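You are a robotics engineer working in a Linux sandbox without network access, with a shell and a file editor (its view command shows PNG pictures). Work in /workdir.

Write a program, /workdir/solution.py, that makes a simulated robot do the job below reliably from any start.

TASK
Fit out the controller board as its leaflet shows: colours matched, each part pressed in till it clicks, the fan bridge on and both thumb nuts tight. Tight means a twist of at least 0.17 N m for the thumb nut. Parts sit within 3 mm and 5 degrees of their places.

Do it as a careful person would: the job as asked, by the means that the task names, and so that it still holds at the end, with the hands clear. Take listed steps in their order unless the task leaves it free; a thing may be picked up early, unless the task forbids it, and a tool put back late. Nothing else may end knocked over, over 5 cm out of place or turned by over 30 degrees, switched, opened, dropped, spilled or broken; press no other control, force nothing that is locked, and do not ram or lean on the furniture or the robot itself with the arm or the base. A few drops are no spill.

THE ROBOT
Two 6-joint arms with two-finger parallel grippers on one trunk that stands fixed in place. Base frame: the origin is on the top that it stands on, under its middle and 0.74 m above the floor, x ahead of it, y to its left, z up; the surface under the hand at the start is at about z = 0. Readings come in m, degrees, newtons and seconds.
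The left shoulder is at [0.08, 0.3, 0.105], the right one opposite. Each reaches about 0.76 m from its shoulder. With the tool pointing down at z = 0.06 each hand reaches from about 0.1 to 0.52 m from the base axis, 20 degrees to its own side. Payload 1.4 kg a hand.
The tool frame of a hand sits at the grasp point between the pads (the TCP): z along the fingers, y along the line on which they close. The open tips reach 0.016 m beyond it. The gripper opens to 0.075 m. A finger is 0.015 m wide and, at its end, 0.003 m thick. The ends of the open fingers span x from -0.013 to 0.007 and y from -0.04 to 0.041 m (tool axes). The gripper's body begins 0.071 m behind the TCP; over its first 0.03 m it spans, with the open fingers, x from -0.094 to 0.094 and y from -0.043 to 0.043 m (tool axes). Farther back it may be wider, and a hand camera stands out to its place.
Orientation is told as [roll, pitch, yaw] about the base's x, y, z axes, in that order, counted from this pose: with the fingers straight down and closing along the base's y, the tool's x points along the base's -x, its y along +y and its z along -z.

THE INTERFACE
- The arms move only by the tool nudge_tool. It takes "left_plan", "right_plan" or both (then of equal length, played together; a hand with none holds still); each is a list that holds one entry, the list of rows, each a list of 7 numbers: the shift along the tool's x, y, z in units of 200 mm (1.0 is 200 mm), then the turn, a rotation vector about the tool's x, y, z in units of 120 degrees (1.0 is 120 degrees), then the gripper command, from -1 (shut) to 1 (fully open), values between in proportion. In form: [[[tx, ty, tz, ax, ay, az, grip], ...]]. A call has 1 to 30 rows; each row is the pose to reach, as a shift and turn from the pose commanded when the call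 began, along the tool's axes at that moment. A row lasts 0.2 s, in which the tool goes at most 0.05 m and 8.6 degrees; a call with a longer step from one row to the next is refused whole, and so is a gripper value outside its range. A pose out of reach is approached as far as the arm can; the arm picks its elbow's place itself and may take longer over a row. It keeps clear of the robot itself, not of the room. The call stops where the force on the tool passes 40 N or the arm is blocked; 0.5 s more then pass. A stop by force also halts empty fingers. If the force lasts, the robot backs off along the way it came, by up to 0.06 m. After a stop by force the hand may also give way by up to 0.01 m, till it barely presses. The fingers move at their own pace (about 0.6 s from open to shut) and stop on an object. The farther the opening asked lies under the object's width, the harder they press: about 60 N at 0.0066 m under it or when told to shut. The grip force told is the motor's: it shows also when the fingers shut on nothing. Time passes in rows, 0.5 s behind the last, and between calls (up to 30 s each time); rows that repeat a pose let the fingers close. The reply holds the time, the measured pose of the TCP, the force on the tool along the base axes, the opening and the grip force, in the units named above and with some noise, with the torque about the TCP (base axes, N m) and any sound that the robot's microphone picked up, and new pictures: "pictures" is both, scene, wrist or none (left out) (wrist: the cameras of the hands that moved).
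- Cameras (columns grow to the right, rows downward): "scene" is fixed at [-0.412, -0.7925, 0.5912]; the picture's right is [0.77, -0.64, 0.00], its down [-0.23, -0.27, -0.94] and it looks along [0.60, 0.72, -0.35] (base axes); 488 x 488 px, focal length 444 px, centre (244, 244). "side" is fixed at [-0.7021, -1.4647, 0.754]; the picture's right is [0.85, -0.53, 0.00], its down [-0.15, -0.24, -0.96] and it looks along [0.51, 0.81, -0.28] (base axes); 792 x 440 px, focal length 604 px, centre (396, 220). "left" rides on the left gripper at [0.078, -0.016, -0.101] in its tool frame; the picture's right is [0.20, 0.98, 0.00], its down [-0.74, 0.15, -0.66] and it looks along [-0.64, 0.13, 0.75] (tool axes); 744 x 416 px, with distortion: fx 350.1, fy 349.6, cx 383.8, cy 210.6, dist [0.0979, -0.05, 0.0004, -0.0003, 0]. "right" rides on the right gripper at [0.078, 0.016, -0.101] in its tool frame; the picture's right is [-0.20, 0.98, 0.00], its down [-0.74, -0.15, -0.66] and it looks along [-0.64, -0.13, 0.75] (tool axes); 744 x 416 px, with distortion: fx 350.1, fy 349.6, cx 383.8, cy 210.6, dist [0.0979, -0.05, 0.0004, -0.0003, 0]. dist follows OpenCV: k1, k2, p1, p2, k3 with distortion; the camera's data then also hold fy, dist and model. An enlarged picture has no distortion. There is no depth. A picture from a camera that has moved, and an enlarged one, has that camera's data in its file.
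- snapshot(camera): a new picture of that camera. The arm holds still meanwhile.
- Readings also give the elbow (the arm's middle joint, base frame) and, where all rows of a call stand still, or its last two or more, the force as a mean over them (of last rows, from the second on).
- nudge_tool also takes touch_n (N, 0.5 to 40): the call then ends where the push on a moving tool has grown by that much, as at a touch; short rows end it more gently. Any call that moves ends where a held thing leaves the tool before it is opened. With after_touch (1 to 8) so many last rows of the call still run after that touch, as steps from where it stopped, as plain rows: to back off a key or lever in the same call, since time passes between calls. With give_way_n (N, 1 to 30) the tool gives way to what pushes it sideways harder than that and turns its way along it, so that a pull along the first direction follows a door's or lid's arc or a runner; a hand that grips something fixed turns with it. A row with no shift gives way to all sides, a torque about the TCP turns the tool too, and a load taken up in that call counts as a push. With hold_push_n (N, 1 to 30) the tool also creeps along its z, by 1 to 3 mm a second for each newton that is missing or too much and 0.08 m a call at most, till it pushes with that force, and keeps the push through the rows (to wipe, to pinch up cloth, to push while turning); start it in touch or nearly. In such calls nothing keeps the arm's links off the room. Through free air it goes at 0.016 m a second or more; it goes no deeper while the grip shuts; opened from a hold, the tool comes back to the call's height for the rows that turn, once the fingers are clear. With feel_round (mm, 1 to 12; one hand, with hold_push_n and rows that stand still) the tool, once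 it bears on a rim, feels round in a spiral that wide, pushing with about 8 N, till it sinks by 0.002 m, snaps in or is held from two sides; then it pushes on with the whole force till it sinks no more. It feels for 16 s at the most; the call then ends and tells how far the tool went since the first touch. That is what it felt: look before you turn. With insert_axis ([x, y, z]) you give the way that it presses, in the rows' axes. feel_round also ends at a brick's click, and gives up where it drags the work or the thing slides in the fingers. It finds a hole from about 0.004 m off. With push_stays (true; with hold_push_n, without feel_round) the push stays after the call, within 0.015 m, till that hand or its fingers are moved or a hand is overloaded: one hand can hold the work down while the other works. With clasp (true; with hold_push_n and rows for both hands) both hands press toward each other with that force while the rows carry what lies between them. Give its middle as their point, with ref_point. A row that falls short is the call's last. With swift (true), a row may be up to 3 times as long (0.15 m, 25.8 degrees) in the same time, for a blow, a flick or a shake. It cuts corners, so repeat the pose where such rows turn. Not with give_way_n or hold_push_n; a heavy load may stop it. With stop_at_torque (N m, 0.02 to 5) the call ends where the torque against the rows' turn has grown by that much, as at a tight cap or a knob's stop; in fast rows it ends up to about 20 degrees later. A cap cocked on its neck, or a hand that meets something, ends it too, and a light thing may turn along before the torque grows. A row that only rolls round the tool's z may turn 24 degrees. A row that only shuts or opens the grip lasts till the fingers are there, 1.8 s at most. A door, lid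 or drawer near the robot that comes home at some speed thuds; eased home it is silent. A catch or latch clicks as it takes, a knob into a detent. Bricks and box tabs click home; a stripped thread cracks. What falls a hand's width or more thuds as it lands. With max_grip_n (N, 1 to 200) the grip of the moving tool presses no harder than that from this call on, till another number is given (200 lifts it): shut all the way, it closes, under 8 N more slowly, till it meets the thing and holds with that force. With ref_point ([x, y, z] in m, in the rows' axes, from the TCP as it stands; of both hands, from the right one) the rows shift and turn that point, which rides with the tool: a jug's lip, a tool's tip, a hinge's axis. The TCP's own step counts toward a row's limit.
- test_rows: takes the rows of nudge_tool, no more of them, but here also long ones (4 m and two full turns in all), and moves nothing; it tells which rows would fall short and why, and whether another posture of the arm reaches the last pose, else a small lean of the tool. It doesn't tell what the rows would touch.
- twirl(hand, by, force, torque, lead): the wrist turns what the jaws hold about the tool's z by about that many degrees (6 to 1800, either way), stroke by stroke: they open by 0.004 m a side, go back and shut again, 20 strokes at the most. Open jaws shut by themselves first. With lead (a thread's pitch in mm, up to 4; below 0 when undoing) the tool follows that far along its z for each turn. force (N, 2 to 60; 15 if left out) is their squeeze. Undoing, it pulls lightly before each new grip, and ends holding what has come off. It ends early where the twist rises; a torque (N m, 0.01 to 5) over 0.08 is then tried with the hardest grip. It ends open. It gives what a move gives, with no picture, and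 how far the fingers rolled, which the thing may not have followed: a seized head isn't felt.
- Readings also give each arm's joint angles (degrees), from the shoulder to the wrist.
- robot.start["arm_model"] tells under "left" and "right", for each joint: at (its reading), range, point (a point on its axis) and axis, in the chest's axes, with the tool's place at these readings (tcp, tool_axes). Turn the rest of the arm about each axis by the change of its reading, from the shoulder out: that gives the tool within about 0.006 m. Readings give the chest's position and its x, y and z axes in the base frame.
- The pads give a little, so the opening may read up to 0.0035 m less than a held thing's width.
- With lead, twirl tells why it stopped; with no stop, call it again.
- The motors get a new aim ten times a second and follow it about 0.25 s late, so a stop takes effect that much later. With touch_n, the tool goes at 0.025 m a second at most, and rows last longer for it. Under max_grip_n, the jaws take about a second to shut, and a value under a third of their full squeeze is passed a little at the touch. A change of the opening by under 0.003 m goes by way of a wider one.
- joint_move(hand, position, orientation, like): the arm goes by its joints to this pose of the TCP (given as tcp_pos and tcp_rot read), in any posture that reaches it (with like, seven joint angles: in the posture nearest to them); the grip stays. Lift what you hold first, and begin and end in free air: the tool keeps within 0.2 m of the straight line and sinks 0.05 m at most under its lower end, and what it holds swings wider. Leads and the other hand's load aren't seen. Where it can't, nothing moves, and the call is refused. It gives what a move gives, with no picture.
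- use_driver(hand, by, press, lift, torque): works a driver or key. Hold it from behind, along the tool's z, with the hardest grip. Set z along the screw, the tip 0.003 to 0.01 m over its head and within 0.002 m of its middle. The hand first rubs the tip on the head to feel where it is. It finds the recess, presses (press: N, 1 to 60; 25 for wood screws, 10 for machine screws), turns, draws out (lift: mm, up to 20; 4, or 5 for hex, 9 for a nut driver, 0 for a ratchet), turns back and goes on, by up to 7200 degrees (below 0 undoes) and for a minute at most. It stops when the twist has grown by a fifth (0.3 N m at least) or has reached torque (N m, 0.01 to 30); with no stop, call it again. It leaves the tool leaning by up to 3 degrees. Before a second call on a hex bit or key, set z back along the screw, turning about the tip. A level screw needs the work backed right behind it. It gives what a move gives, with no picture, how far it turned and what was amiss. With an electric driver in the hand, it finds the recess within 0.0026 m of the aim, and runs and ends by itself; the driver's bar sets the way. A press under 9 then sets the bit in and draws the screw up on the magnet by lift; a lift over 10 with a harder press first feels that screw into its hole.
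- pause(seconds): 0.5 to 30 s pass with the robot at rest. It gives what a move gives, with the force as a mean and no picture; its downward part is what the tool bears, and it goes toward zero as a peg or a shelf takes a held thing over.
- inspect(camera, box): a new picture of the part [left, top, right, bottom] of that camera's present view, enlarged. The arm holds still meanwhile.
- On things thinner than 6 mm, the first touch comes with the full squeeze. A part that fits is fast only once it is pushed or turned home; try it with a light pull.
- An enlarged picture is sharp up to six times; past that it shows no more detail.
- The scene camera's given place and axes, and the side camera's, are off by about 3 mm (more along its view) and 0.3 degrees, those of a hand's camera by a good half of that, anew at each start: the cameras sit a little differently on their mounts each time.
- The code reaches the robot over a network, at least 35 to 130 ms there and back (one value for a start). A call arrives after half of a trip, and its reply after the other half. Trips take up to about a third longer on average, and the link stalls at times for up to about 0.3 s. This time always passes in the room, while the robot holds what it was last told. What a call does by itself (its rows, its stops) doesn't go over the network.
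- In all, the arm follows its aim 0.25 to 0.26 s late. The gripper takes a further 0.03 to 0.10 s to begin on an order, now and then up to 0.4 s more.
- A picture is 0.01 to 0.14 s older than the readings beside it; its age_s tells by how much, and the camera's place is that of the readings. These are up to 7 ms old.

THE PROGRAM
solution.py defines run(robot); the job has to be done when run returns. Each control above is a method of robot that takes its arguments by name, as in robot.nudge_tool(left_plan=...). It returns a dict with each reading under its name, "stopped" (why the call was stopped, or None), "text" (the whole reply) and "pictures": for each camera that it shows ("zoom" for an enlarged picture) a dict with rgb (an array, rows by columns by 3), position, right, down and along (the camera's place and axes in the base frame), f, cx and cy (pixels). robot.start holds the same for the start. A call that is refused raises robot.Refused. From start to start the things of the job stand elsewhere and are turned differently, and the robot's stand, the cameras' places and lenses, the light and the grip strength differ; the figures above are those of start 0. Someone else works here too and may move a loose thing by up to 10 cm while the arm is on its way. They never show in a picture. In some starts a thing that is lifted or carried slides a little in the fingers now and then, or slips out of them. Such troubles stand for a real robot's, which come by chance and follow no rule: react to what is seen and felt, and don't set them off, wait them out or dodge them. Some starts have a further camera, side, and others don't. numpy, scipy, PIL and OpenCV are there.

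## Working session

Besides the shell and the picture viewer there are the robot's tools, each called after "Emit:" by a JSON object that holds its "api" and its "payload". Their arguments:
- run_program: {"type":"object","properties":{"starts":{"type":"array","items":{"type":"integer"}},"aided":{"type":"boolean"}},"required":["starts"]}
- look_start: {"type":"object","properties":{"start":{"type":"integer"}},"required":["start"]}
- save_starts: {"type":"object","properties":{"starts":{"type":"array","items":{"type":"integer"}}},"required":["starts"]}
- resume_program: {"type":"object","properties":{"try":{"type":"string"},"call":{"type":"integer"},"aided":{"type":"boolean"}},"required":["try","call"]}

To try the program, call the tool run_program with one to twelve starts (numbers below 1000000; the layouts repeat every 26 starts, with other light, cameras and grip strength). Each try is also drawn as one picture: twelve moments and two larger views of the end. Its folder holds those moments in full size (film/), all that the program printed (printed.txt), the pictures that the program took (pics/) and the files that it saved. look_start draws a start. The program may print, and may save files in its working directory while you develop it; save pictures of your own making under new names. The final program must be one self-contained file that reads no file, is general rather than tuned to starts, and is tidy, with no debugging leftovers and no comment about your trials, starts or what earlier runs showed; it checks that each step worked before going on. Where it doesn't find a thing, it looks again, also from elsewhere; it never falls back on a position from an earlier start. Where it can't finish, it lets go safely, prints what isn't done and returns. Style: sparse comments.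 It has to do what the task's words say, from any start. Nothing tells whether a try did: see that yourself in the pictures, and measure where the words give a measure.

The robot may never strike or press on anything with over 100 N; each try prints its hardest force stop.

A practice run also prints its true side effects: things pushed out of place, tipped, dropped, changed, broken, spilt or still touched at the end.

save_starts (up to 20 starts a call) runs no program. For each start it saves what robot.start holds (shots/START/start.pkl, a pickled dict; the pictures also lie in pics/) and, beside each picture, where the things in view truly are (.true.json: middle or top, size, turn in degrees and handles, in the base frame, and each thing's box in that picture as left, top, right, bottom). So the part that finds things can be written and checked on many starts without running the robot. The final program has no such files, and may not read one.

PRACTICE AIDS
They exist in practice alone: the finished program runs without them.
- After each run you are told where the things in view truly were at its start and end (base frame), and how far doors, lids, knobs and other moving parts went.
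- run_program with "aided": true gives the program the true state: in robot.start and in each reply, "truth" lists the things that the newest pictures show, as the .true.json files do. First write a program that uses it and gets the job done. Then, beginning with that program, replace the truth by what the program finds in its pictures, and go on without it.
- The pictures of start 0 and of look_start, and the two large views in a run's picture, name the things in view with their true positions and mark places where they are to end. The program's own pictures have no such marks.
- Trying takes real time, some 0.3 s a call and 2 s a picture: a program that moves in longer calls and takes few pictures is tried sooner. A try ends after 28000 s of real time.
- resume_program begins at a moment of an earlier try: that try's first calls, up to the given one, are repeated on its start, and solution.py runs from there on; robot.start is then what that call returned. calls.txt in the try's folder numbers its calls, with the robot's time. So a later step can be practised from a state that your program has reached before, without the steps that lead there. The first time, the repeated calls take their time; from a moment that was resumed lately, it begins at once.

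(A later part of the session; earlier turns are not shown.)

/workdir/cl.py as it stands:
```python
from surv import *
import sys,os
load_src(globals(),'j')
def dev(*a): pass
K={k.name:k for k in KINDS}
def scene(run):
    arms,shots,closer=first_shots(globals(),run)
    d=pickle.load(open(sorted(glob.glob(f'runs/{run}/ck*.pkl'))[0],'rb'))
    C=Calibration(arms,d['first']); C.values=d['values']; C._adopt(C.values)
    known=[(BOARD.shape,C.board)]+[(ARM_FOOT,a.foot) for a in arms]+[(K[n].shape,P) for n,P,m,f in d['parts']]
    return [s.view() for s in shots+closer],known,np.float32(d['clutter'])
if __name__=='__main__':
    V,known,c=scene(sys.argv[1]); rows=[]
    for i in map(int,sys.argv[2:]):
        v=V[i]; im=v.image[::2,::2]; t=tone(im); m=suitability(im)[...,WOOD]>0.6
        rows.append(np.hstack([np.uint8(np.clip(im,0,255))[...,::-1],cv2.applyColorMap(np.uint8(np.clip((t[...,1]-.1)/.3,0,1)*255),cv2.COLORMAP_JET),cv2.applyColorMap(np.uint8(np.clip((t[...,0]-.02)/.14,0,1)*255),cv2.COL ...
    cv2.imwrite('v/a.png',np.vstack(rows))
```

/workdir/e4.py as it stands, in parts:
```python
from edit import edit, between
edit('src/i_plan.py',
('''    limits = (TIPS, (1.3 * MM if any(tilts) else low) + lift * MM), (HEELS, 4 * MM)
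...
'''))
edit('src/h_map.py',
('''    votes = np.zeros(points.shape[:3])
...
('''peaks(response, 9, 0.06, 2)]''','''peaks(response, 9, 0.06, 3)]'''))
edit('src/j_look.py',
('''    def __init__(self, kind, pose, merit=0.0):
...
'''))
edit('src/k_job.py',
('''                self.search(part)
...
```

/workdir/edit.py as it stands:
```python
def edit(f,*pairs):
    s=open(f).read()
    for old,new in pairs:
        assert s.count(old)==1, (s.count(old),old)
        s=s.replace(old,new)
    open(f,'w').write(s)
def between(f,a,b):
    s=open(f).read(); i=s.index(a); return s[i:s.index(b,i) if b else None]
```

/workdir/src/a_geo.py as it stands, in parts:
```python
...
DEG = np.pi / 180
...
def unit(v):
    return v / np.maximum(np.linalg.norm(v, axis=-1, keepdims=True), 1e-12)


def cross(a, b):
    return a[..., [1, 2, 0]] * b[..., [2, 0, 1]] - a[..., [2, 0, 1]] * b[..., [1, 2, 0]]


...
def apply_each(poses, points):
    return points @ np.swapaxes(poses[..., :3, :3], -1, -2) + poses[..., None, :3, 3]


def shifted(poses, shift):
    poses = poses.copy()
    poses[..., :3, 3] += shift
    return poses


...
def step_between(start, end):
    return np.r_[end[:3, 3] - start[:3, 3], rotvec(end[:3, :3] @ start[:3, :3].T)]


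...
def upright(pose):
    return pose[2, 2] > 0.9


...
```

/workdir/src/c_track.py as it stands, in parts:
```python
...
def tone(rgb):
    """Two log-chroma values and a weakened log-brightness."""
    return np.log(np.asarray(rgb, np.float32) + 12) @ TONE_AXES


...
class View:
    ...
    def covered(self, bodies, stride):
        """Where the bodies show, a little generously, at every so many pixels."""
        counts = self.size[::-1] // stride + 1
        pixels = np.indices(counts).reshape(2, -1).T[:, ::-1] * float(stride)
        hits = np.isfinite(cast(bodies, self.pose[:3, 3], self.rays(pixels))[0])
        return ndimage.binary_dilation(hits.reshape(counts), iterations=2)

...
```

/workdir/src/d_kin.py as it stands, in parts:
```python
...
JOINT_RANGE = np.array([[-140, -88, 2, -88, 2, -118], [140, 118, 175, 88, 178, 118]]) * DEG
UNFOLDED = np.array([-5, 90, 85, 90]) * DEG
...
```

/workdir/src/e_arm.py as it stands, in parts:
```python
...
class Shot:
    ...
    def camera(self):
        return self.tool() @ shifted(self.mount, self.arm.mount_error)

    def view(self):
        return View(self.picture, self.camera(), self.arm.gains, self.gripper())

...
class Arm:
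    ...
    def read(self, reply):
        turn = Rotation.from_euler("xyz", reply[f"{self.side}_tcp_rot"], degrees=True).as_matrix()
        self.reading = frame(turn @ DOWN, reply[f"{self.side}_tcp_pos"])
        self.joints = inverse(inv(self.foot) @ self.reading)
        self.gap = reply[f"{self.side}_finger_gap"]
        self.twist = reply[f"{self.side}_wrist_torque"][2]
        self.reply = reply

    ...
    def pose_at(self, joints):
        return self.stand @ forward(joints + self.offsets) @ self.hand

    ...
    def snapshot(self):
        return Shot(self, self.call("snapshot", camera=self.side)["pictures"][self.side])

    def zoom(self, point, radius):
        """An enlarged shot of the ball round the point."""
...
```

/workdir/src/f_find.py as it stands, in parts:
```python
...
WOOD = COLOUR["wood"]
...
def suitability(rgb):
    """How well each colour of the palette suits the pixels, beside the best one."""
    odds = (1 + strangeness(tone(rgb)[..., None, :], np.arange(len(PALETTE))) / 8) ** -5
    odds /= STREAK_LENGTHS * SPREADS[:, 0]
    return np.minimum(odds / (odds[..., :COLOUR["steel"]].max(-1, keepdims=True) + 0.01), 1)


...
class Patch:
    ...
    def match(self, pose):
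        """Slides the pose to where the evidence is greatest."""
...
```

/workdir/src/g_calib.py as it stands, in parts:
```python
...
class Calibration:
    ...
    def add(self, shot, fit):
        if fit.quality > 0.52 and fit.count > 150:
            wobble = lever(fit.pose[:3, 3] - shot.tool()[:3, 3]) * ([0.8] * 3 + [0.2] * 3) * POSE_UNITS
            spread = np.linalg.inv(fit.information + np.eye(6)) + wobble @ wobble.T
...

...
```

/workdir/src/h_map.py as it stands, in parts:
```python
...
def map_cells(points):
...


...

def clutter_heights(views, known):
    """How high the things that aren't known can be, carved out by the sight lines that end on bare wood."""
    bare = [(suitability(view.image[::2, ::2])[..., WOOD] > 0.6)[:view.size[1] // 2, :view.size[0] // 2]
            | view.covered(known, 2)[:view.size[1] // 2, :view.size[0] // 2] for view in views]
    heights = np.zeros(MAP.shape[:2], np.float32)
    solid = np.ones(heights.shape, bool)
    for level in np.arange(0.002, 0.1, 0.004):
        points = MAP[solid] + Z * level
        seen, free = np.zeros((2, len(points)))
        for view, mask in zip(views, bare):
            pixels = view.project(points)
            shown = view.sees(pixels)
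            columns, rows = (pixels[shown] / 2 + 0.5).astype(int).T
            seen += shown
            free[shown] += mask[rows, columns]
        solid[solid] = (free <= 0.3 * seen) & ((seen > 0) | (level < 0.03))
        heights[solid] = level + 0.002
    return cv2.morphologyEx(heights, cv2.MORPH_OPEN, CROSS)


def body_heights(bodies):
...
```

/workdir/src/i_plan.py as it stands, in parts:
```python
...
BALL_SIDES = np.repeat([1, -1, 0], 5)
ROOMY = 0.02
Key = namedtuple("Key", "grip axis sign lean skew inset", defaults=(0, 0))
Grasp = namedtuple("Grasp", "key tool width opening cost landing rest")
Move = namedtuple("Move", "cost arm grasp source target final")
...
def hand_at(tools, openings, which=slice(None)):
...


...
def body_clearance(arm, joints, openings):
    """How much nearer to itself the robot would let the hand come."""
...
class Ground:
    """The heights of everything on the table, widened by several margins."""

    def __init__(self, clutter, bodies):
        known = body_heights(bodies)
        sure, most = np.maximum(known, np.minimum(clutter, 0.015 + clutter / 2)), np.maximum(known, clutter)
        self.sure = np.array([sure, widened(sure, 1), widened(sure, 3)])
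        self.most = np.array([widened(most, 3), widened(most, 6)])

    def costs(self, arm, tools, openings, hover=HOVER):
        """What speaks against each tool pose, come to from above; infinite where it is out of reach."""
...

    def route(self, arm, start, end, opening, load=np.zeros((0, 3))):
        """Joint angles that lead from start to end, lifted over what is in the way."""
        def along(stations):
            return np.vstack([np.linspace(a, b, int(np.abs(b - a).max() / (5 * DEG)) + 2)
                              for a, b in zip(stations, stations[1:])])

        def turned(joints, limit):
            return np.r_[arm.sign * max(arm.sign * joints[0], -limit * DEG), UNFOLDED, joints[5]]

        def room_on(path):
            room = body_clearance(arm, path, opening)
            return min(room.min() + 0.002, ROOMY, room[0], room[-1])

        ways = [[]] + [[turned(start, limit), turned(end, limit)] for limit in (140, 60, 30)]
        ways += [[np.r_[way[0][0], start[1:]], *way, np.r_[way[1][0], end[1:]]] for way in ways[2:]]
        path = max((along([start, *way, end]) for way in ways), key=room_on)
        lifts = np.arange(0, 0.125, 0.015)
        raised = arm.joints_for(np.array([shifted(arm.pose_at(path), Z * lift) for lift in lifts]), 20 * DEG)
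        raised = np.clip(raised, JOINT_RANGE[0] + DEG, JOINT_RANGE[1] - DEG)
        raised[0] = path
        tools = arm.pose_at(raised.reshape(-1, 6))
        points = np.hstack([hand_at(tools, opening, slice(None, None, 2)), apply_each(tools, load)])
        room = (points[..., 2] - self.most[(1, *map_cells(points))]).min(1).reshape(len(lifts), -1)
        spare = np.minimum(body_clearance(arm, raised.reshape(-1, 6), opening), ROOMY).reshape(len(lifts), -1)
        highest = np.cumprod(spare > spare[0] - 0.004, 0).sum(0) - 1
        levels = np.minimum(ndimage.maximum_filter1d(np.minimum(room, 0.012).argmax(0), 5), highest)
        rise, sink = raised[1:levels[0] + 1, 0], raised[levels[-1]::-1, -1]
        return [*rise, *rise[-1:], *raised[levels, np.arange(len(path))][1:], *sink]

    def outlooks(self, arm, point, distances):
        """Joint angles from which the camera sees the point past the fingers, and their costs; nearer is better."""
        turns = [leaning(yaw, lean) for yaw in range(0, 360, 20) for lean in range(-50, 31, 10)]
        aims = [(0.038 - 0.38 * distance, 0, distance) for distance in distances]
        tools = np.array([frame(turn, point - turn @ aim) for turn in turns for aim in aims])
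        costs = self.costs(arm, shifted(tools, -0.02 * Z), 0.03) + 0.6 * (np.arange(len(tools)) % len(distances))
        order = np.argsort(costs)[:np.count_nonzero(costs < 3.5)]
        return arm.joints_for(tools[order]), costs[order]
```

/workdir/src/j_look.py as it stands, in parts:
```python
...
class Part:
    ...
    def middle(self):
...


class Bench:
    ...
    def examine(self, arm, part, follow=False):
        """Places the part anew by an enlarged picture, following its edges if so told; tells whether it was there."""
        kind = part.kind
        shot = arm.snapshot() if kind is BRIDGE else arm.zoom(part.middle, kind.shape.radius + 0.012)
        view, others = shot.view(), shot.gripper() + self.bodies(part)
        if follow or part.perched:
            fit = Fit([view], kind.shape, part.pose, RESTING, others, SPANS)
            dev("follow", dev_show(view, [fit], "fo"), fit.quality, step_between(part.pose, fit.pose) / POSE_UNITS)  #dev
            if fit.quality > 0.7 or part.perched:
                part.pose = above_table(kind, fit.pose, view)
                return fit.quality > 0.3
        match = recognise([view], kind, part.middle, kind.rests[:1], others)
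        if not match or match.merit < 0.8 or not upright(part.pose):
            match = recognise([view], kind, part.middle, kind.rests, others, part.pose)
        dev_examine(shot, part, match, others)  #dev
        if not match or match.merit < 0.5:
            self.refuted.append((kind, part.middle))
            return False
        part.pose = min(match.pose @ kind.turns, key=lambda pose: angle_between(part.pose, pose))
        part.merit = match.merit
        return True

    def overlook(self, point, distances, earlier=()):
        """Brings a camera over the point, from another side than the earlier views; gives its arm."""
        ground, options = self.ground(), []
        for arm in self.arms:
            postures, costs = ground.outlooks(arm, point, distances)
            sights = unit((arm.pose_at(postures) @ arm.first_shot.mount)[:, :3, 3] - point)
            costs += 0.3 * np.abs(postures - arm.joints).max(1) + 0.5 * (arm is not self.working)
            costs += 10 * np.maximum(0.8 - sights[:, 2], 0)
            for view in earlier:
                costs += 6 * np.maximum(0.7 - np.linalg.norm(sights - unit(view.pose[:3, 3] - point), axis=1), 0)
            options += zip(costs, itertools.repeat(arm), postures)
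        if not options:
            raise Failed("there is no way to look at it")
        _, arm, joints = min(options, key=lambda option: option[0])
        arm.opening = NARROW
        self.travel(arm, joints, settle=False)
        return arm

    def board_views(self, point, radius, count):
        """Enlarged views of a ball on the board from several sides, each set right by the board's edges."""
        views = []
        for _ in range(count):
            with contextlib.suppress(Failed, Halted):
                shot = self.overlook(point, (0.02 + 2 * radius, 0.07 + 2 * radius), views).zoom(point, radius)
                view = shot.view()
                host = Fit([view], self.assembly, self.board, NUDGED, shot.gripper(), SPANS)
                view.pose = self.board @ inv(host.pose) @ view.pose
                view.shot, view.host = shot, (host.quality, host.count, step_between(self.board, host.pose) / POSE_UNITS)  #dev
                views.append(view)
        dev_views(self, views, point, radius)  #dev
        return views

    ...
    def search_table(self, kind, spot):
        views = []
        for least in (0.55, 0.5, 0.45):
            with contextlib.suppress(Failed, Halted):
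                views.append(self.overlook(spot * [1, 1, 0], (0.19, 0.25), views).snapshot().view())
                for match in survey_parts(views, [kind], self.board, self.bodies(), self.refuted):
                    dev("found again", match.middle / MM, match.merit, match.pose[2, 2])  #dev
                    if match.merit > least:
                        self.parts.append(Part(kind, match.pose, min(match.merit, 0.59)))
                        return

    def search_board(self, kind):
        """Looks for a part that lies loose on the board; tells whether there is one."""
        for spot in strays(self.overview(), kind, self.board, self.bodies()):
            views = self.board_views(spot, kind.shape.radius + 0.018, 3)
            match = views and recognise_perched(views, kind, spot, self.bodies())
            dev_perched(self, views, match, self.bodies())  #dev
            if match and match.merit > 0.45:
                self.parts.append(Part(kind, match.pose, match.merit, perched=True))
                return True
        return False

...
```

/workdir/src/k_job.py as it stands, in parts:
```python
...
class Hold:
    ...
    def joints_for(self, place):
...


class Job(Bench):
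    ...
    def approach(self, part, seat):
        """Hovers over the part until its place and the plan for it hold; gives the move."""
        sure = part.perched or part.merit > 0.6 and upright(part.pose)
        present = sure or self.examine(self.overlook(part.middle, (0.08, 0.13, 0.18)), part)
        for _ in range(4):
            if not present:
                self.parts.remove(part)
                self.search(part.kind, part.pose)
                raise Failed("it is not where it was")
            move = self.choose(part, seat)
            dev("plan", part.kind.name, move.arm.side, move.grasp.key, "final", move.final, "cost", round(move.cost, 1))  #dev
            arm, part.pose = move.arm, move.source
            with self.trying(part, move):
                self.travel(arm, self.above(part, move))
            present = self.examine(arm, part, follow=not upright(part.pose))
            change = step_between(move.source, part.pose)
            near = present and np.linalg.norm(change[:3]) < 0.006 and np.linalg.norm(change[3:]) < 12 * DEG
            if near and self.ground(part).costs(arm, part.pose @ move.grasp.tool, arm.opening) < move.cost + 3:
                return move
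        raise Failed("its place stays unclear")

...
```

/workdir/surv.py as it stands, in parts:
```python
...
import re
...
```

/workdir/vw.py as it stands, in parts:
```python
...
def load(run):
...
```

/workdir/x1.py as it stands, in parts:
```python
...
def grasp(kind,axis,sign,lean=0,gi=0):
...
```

View /workdir/v/a.png

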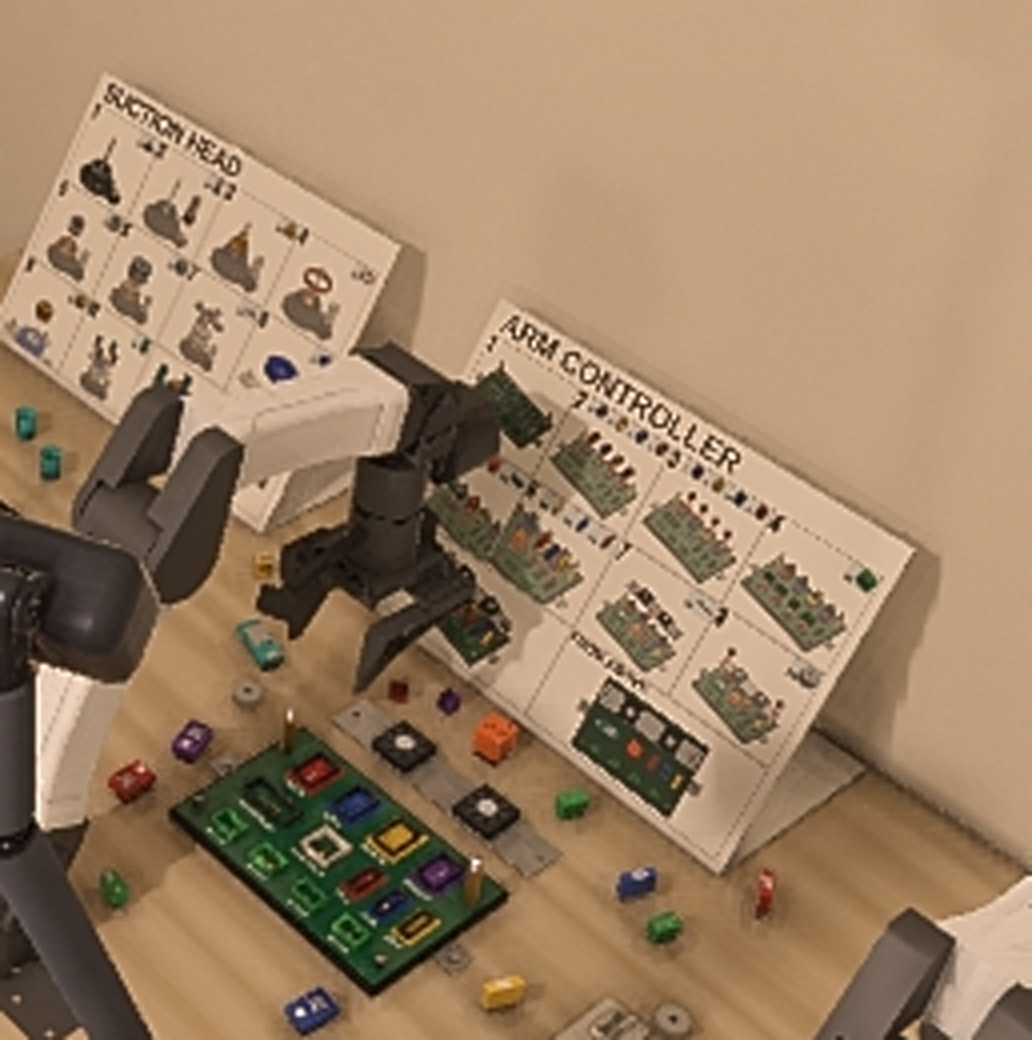

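```bash
cd /workdir; python - <<'E'
import json,numpy as np
np.set_printoptions(precision=3,suppress=True)
c=json.load(open('shots/125/pics/000_scene.json')); P=np.array(c['position'])
def ray(u,v):
    u,v=u/4+230,v/4+140
    return np.array(c['right'])*(u-244)/c['f']+np.array(c['down'])*(v-244)/c['f']+np.array(c['along'])
def onz(u,v,z=0): r=ray(u,v); return P+r*(z-P[2])/r[2]
a=onz(720,873); b=onz(865,768); e=onz(420,645); print(a,b,e)
n=np.cross(b-a,[0,0,1]); r=ray(914,549); t=P+r*((a-P)@n)/(r@n); print('top right',t)
r=ray(505,300); print('top left',P+r*(t[2]-P[2])/r[2])
E
```

```text
[0.551 0.01  0.   ] [0.739 0.006 0.   ] [0.558 0.343 0.   ]
top right [0.704 0.006 0.26 ]
top left [0.716 0.427 0.26 ]
```

```bash
cd /workdir; cat > cl3.py <<'E'
from cl import *
def bare_wood(view, known):
    rows, columns = view.size[::-1] // 2
    image = view.image[:2 * rows:2, :2 * columns:2]
    wood, warmth = suitability(image)[..., WOOD] > 0.6, tone(image)[..., 1]
    patches, count = ndimage.label(wood & (ndimage.gaussian_gradient_magnitude(warmth, 1) < 0.015))
    warm = (ndimage.sum_labels(warmth - 0.27, patches, np.arange(count + 1)) > 1)[patches] & (patches > 0)
    return ndimage.binary_dilation(warm, iterations=4, mask=wood) | view.covered(known, 2)[:rows, :columns]
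if __name__=='__main__':
    rows=[]
    for a in sys.argv[1:]:
      run,*I=a.split(':'); V,known,c=scene(run)
      for i in map(int,I):
        v=V[i]; im=v.image[::2,::2]; t=tone(im); m=suitability(im)[...,WOOD]>0.6; w=np.uint8([255]*3)
        rows.append(np.hstack([np.uint8(np.clip(im,0,255))[...,::-1],cv2.applyColorMap(np.uint8(np.clip(ndimage.gaussian_gradient_magnitude(t[...,1], 1)/.03,0,1)*255),cv2.COLORMAP_JET),np.uint8(m)[...,None]*w,np.uint8(bare_wood(v,[]))[...,None]*w]))
    cv2.imwrite('v/a.png',np.vstack([cv2.resize(r,(1488,208)) for r in rows]))
E
python cl3.py 041_start125:0:1:7 041_start121:1:9 041_start103:2
```

```text
(no output)
```

View /workdir/v/a.png

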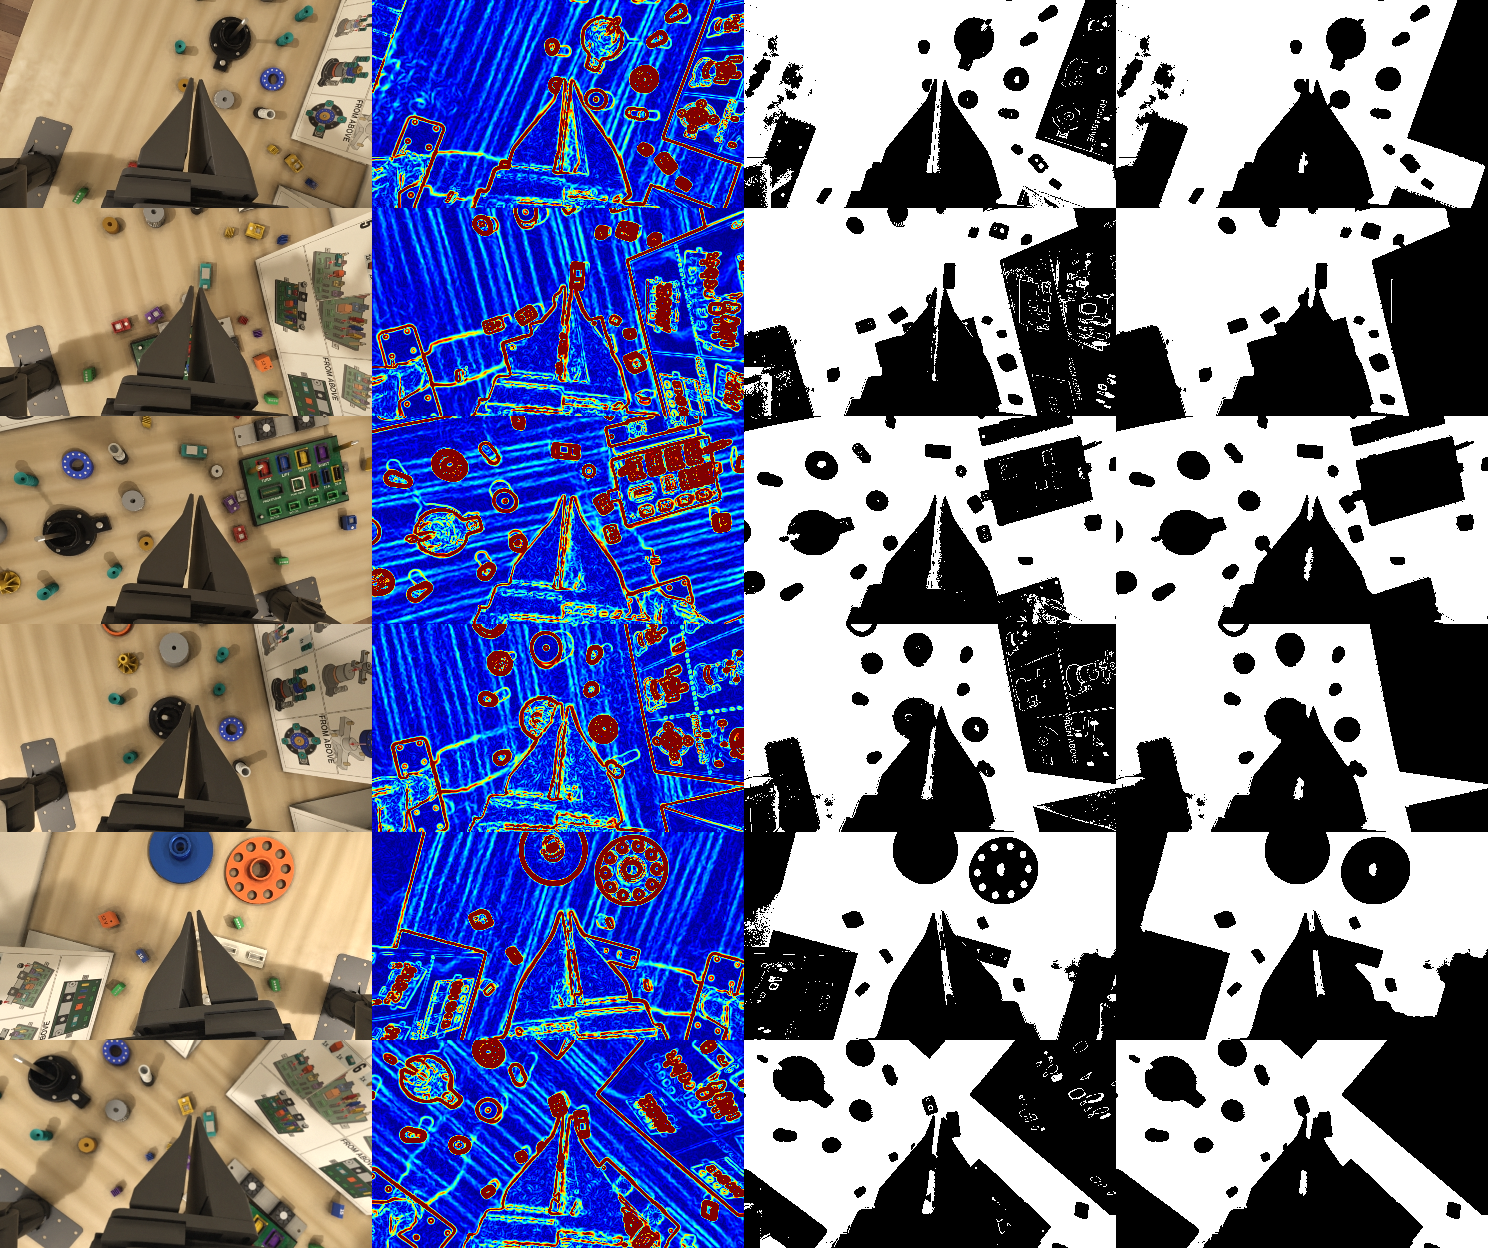

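```bash
cd /workdir; python - <<'E'
from edit import *
edit('src/h_map.py',('''def clutter_heights(views, known):
    """How high the things that aren't known can be, carved out by the sight lines that end on bare wood."""
    bare = [(suitability(view.image[::2, ::2])[..., WOOD] > 0.6)[:view.size[1] // 2, :view.size[0] // 2]
            | view.covered(known, 2)[:view.size[1] // 2, :view.size[0] // 2] for view in views]
''','''def bare_wood(view, known):
    """Where every other pixel shows the table or a known body; shaded paper is paler than wood."""
    rows, columns = view.size[::-1] // 2
    image = view.image[:2 * rows:2, :2 * columns:2]
    wood, warmth = suitability(image)[..., WOOD] > 0.6, tone(image)[..., 1]
    patches, count = ndimage.label(wood & (ndimage.gaussian_gradient_magnitude(warmth, 1) < 0.015))
    warm = (ndimage.sum_labels(warmth - 0.27, patches, np.arange(count + 1)) > 1)[patches] & (patches > 0)
    return ndimage.binary_dilation(warm, iterations=4, mask=wood) | view.covered(known, 2)[:rows, :columns]


def clutter_heights(views, known):
    """How high the things that aren't known can be, carved out by the sight lines that end on bare wood."""
    bare = [bare_wood(view, known) for view in views]
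'''))
E
cat > cl4.py <<'E'
from cl import *
for run in sys.argv[1:]:
    V,known,c=scene(run); b=clutter_heights(V,known)
    pickle.dump((np.float16(c),np.float16(b)),open(f'v/cl_{run}.pkl','wb'))
E
export OMP_NUM_THREADS=1 OPENBLAS_NUM_THREADS=1
(python cl4.py 041_start125 041_start103 041_start110 041_start113 041_start118 041_start121 038_start47 038_start48 038_start51 038_start84 038_start87 038_start92 040_start27 040_start28 > v/l1.txt 2>&1 &
python cl4.py 027_start33 027_start66 028_start29 028_start30 028_start31 028_start59 028_start60 028_start78 029_start36 029_start37 029_start38 029_start39 029_start42 029_start67 031_start50 031_start53 031_start54 > v/l2.txt 2>&1 &) ; cat src/d_kin.py; sed -n 1,97p src/a_geo.py
```

```text
# ---------------------------------------------------------------- arm kinematics

SHOULDER = np.array([0.02, 0.105])
UPPER_ARM = 0.264
FOREARM = np.array([0.245, 0.06])
WRIST_LINK = 0.074
WRIST_TO_TCP = np.array([0.044, 0.0, 0.1663])
HAND_AT_ZERO = np.array([[0.0, 0, 1], [0, 1, 0], [-1, 0, 0]])
JOINT_RANGE = np.array([[-140, -88, 2, -88, 2, -118], [140, 118, 175, 88, 178, 118]]) * DEG
UNFOLDED = np.array([-5, 90, 85, 90]) * DEG
JOINT_STIFFNESS = np.array([80.0, 80, 80, 10, 10, 10])


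def spin(axis, angles):
    """Rotation matrices about a coordinate axis."""
    i, j = (axis + 1) % 3, (axis + 2) % 3
    turn = np.zeros(np.shape(angles) + (3, 3))
    turn[..., axis, axis] = 1
    turn[..., i, i] = turn[..., j, j] = np.cos(angles)
    turn[..., j, i] = np.sin(angles)
    turn[..., i, j] = -turn[..., j, i]
    return turn


def links(joints):
    """Points on the six joint axes, the axes, and the tool's pose."""
    q1, q2, q3, q4, q5, q6 = np.moveaxis(joints, -1, 0)
    turret = spin(2, q1)
    upper = turret @ spin(1, q2)
    fore = upper @ spin(1, q3 - np.pi / 2)
    pitch = fore @ spin(1, q4)
    swing = pitch @ spin(2, np.pi / 2 - q5)
    hand = swing @ spin(0, q6) @ HAND_AT_ZERO
    shoulder = turret @ [SHOULDER[0], 0, SHOULDER[1]]
    elbow = shoulder + upper[..., 2] * UPPER_ARM
    knuckle = elbow + fore @ [FOREARM[0], 0, FOREARM[1]]
    wrist = knuckle + pitch[..., 0] * WRIST_LINK
    pose = np.zeros(hand.shape[:-2] + (4, 4))
    pose[..., :3, :3], pose[..., :3, 3], pose[..., 3, 3] = hand, wrist + hand @ WRIST_TO_TCP, 1
    points = np.stack([0 * shoulder, shoulder, elbow, knuckle, wrist, wrist], -2)
    axes = np.stack([turret[..., 2], upper[..., 1], fore[..., 1], pitch[..., 1], -swing[..., 2], swing[..., 0]], -2)
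    return points, axes, pose


def forward(joints):
    return links(joints)[2]


def jacobian(joints):
    points, axes, pose = links(joints)
    return np.hstack([cross(axes, pose[:3, 3] - points), axes]).T


def inverse(poses, least_bend=0.0):
    """Elbow-up joint angles of tool poses; beyond reach, the arm points that way with its least bend."""
    hand = poses[..., :3, :3]
    wrist = poses[..., :3, 3] - hand @ WRIST_TO_TCP
    q1 = np.arctan2(wrist[..., 1], wrist[..., 0])
    hand = spin(2, -q1) @ hand
    swing = -np.arcsin(np.clip(hand[..., 1, 2], -1, 1))
    pitch = np.arctan2(-hand[..., 2, 2], hand[..., 0, 2])
    rolled = spin(2, swing) @ spin(1, -pitch) @ hand
    out = np.hypot(wrist[..., 0], wrist[..., 1]) - WRIST_LINK * np.cos(pitch) - SHOULDER[0]
    up = wrist[..., 2] + WRIST_LINK * np.sin(pitch) - SHOULDER[1]
    fore = np.hypot(*FOREARM)
    cosine = (out ** 2 + up ** 2 - UPPER_ARM ** 2 - fore ** 2) / (2 * UPPER_ARM * fore)
    bend = np.arccos(np.clip(cosine, -1, np.cos(least_bend)))
    q2 = np.arctan2(out, up) - np.arctan2(fore * np.sin(bend), UPPER_ARM + fore * np.cos(bend))
    q3 = bend + np.arctan2(FOREARM[1], FOREARM[0])
    return np.stack([q1, q2, q3, pitch - q2 - q3 + np.pi / 2, swing + np.pi / 2,
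                     np.arctan2(rolled[..., 2, 1], rolled[..., 1, 1])], -1)
"""Fits out the arm controller board, guided by the hand cameras."""
import contextlib
import functools
import itertools
from collections import namedtuple

import cv2
import numpy as np
from scipy import ndimage
from scipy.optimize import least_squares
from scipy.spatial import ConvexHull
from scipy.spatial.transform import Rotation

MM = 1e-3
DEG = np.pi / 180
X, Y, Z = np.eye(3)
DOWN = np.diag([-1.0, 1.0, -1.0])


# ---------------------------------------------------------------- geometry

def unit(v):
    return v / np.maximum(np.linalg.norm(v, axis=-1, keepdims=True), 1e-12)


def cross(a, b):
    return a[..., [1, 2, 0]] * b[..., [2, 0, 1]] - a[..., [2, 0, 1]] * b[..., [1, 2, 0]]


def rot(vector):
    return cv2.Rodrigues(np.asarray(vector, float))[0]


def rotvec(matrix):
    return Rotation.from_matrix(matrix[:3, :3]).as_rotvec()


def frame(rotation=None, place=(0, 0, 0)):
    pose = np.eye(4)
    if rotation is not None:
        pose[:3, :3] = rotation
    pose[:3, 3] = place
    return pose


def inv(pose):
    return frame(pose[:3, :3].T, -pose[:3, :3].T @ pose[:3, 3])


def apply(pose, points):
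    return np.asarray(points) @ pose[:3, :3].T + pose[:3, 3]


def apply_each(poses, points):
    return points @ np.swapaxes(poses[..., :3, :3], -1, -2) + poses[..., None, :3, 3]


def shifted(poses, shift):
    poses = poses.copy()
    poses[..., :3, 3] += shift
    return poses


def stepped(pose, step):
    """The pose shifted by step[:3] and turned about its own origin by step[3:]."""
    return frame(rot(step[3:]) @ pose[:3, :3], pose[:3, 3] + step[:3])


def step_between(start, end):
    return np.r_[end[:3, 3] - start[:3, 3], rotvec(end[:3, :3] @ start[:3, :3].T)]


def angle_between(start, end):
    return np.linalg.norm(step_between(start, end)[3:])


def lever(arm):
    """Turns a step about a point into the step of a pose that lies this far from it."""
    return np.block([[np.eye(3), cross(np.eye(3), arm).T], [np.zeros((3, 3)), np.eye(3)]])


def yaw_of(pose):
    return np.arctan2(pose[1, 0], pose[0, 0])


def upright(pose):
    return pose[2, 2] > 0.9


def nearest_rotation(matrix):
    left, _, right = np.linalg.svd(matrix)
    return left @ right


# ---------------------------------------------------------------- solids

# Mean tone, then its spread: along the streak that gloss and blur draw (x, y), across it, and in brightness.
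```

```bash
cd /workdir; python - <<'E'
from edit import *
s=open('src/i_plan.py').read()
a=s.index('    def route(self'); b=s.index('    def outlooks(self')
s=s[:a]+'''    def lifted(self, arm, path, opening, load):
        """The path lifted over what is in the way, and how deep it still runs through things, summed over its steps."""
        lifts, steps = np.arange(0, 0.125, 0.015), np.arange(len(path))
        raised = arm.joints_for(np.array([shifted(arm.pose_at(path), Z * lift) for lift in lifts]), 20 * DEG)
        raised = np.clip(raised, JOINT_RANGE[0] + DEG, JOINT_RANGE[1] - DEG)
        raised[0] = path
        tools = arm.pose_at(raised.reshape(-1, 6))
        points = np.hstack([hand_at(tools, opening, slice(None, None, 2)), apply_each(tools, load)])
        room, bare_room = ((points[..., 2] - heights[map_cells(points)]).min(1).reshape(len(lifts), -1)
                           for heights in (self.most[1], self.sure[2]))
        spare = np.minimum(body_clearance(arm, raised.reshape(-1, 6), opening), ROOMY).reshape(len(lifts), -1)
        highest = np.cumprod(spare > spare[0] - 0.004, 0).sum(0) - 1
        levels = np.minimum(ndimage.maximum_filter1d(np.minimum(room, 0.012).argmax(0), 5), highest)
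        rise, sink = raised[1:levels[0] + 1, 0], raised[levels[-1]::-1, -1]
        return [*rise, *rise[-1:], *raised[levels, steps][1:], *sink], np.maximum(-bare_room[levels, steps], 0).sum()

    def route(self, arm, start, end, opening, load=np.zeros((0, 3))):
        """Joint angles that lead from start to end, clear of the robot and over or round what is in the way."""
        def along(stations):
            return np.vstack([np.linspace(a, b, int(np.abs(b - a).max() / (5 * DEG)) + 2)
                              for a, b in zip(stations, stations[1:])])

        def turned(joints, limit):
            return np.r_[arm.sign * max(arm.sign * joints[0], -limit * DEG), UNFOLDED, joints[5]]

        def drawn_back(joints):
            pose = arm.pose_at(joints)
            backs = arm.joints_for(np.array([shifted(pose, -0.12 * way) for way in (pose[:3, 2], X)]))
            return [[]] + [[back] for back in backs if ((back > JOINT_RANGE[0]) & (back < JOINT_RANGE[1])).all()]

        def crowding(path):
            room = body_clearance(arm, path, opening)
            return 20 * max(min(ROOMY, room[0], room[-1]) - room.min() - 0.002, 0)

        ways = [[]] + [[turned(start, limit), turned(end, limit)] for limit in (140, 60, 30)]
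        ways += [[np.r_[way[0][0], start[1:]], *way, np.r_[way[1][0], end[1:]]] for way in ways[2:]]
        ways += [out + back for out in drawn_back(start) for back in drawn_back(end) if out + back]
        best, least = None, np.inf
        for path in sorted((along([start, *way, end]) for way in ways), key=crowding):
            if crowding(path) < least:
                stations, depth = self.lifted(arm, path, opening, load)
                if crowding(path) + depth < least:
                    best, least = stations, crowding(path) + depth - 0.01
                    self.last = path, crowding(path), depth  #dev
        return best

'''+s[b:]
s=s.replace('''        known = body_heights(bodies)
''','''        tall = np.float32(clutter > 0.09)
        leaflets = LEAFLET_TOP * tall * ndimage.uniform_filter1d(tall, 75, axis=0, origin=37)
        known = np.maximum(body_heights(bodies), leaflets)
''').replace('''    """The heights of everything on the table, widened by several margins."""
''','''    """The heights of everything on the table, widened by several margins; tall clutter slopes up like a leaflet."""
''').replace('ROOMY = 0.02\n','ROOMY = 0.02\nLEAFLET_TOP = 0.26\n')
open('src/i_plan.py','w').write(s)
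import numpy as np
from scipy import ndimage
t=np.zeros(200,np.float32); t[50:]=1; print(ndimage.uniform_filter1d(t,75,origin=37)[[49,50,60,124,130]])
E
cat v/l1.txt v/l2.txt; ls v/cl_* | wc -l
```

```text
[0.         0.01333333 0.14666666 1.         1.        ]
9
```

```bash
cd /workdir; python - <<'E'
from edit import *
edit('src/k_job.py',('''        sure = part.perched or part.merit > 0.6 and upright(part.pose)
        present = sure or self.examine(self.overlook(part.middle, (0.08, 0.13, 0.18)), part)
        for _ in range(4):
            if not present:
                self.parts.remove(part)
''','''        present = part.perched or part.merit > 0.6 and upright(part.pose) or self.look_over(part)
        for _ in range(4):
            if not present:
                self.parts.remove(part)
                self.refuted.append((part.kind, part.middle))
'''),('''            present = self.examine(arm, part, follow=not upright(part.pose))
            change = step_between(move.source, part.pose)
            near = present and np.linalg.norm(change[:3]) < 0.006 and np.linalg.norm(change[3:]) < 12 * DEG
''','''            if not self.examine(arm, part, follow=not upright(part.pose)):
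                part.banned.add((arm, move.grasp.key))
                present = self.look_over(part, [arm.pose @ arm.first_shot.mount])
                continue
            change = step_between(move.source, part.pose)
            near = np.linalg.norm(change[:3]) < 0.006 and np.linalg.norm(change[3:]) < 12 * DEG
'''))
edit('src/j_look.py',('''            self.refuted.append((kind, part.middle))
''',''),('''from another side than the earlier views; gives its arm."""''','''from another side than the earlier camera poses; gives its arm."""'''),
('''            for view in earlier:
                costs += 6 * np.maximum(0.7 - np.linalg.norm(sights - unit(view.pose[:3, 3] - point), axis=1), 0)
''','''            for camera in earlier:
                costs += 6 * np.maximum(0.7 - np.linalg.norm(sights - unit(camera[:3, 3] - point), axis=1), 0)
'''),('''    def board_views(self''','''    def look_over(self, part, earlier=()):
        return self.examine(self.overlook(part.middle, (0.08, 0.13, 0.18), earlier), part)

    def board_views(self'''),
('''                shot = self.overlook(point, (0.02 + 2 * radius, 0.07 + 2 * radius), views).zoom(point, radius)
''','''                arm = self.overlook(point, (0.02 + 2 * radius, 0.07 + 2 * radius), [view.pose for view in views])
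                shot = arm.zoom(point, radius)
'''),('''                views.append(self.overlook(spot * [1, 1, 0], (0.19, 0.25), views).snapshot().view())
''','''                arm = self.overlook(spot * [1, 1, 0], (0.19, 0.25), [view.pose for view in views])
                views.append(arm.snapshot().view())
'''),('''            if match and match.merit > 0.45:
''','''            if match and match.merit > 0.45 and match.middle[2] > 0:
'''))
E
sleep 200; cat v/l1.txt v/l2.txt; ls v/cl_* | wc -l
```

```text
31
```

```bash
cd /workdir; python - <<'E'
import glob,pickle,cv2,numpy as np
def col(c): return cv2.resize(cv2.applyColorMap(np.uint8(np.clip(np.float32(c)/0.1,0,1)**.6*255),cv2.COLORMAP_JET)[::-1,::-1][:450,100:-100],None,fx=.46,fy=.46,interpolation=cv2.INTER_AREA)
I=[]
for f in sorted(glob.glob('v/cl_0*.pkl'))[:31]:
    a,b=pickle.load(open(f,'rb')); im=col(b); cv2.putText(im,f[5:-4],(2,200),0,.5,(255,255,255)); I.append(im)
    A=np.float32(a)[130:330,230:630]; B=np.float32(b)[130:330,230:630]; print(f[5:-4],int((A>0).sum()),int((B>0).sum()),end=' | ')
I=I[:30]
cv2.imwrite('v/a.png',np.vstack([np.hstack(I[i:i+5]) for i in range(0,30,5)]))
E
```

```text
027_start33 6705 7135 | 027_start66 10235 10778 | 028_start29 3280 3716 | 028_start30 2963 3672 | 028_start31 6522 7235 | 028_start59 6800 7219 | 028_start60 8653 9675 | 028_start78 3310 3685 | 029_start36 3165 3401 | 029_start37 6303 6787 | 029_start38 3152 3620 | 029_start39 7543 8109 | 029_start42 9841 10480 | 029_start67 6858 7258 | 031_start50 3200 3661 | 031_start53 3888 3949 | 031_start54 3816 3958 | 038_start47 7588 8248 | 038_start48 10832 11388 | 038_start51 2438 2916 | 038_start84 3267 3700 | 038_start87 2429 3360 | 038_start92 9933 10594 | 040_start27 3271 3829 | 040_start28 3858 4002 | 041_start103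 2369 2821 | 041_start110 3361 3734 | 041_start113 2836 3436 | 041_start118 9980 11145 | 041_start121 2874 3680 | 041_start125 7153 8295 | 
```

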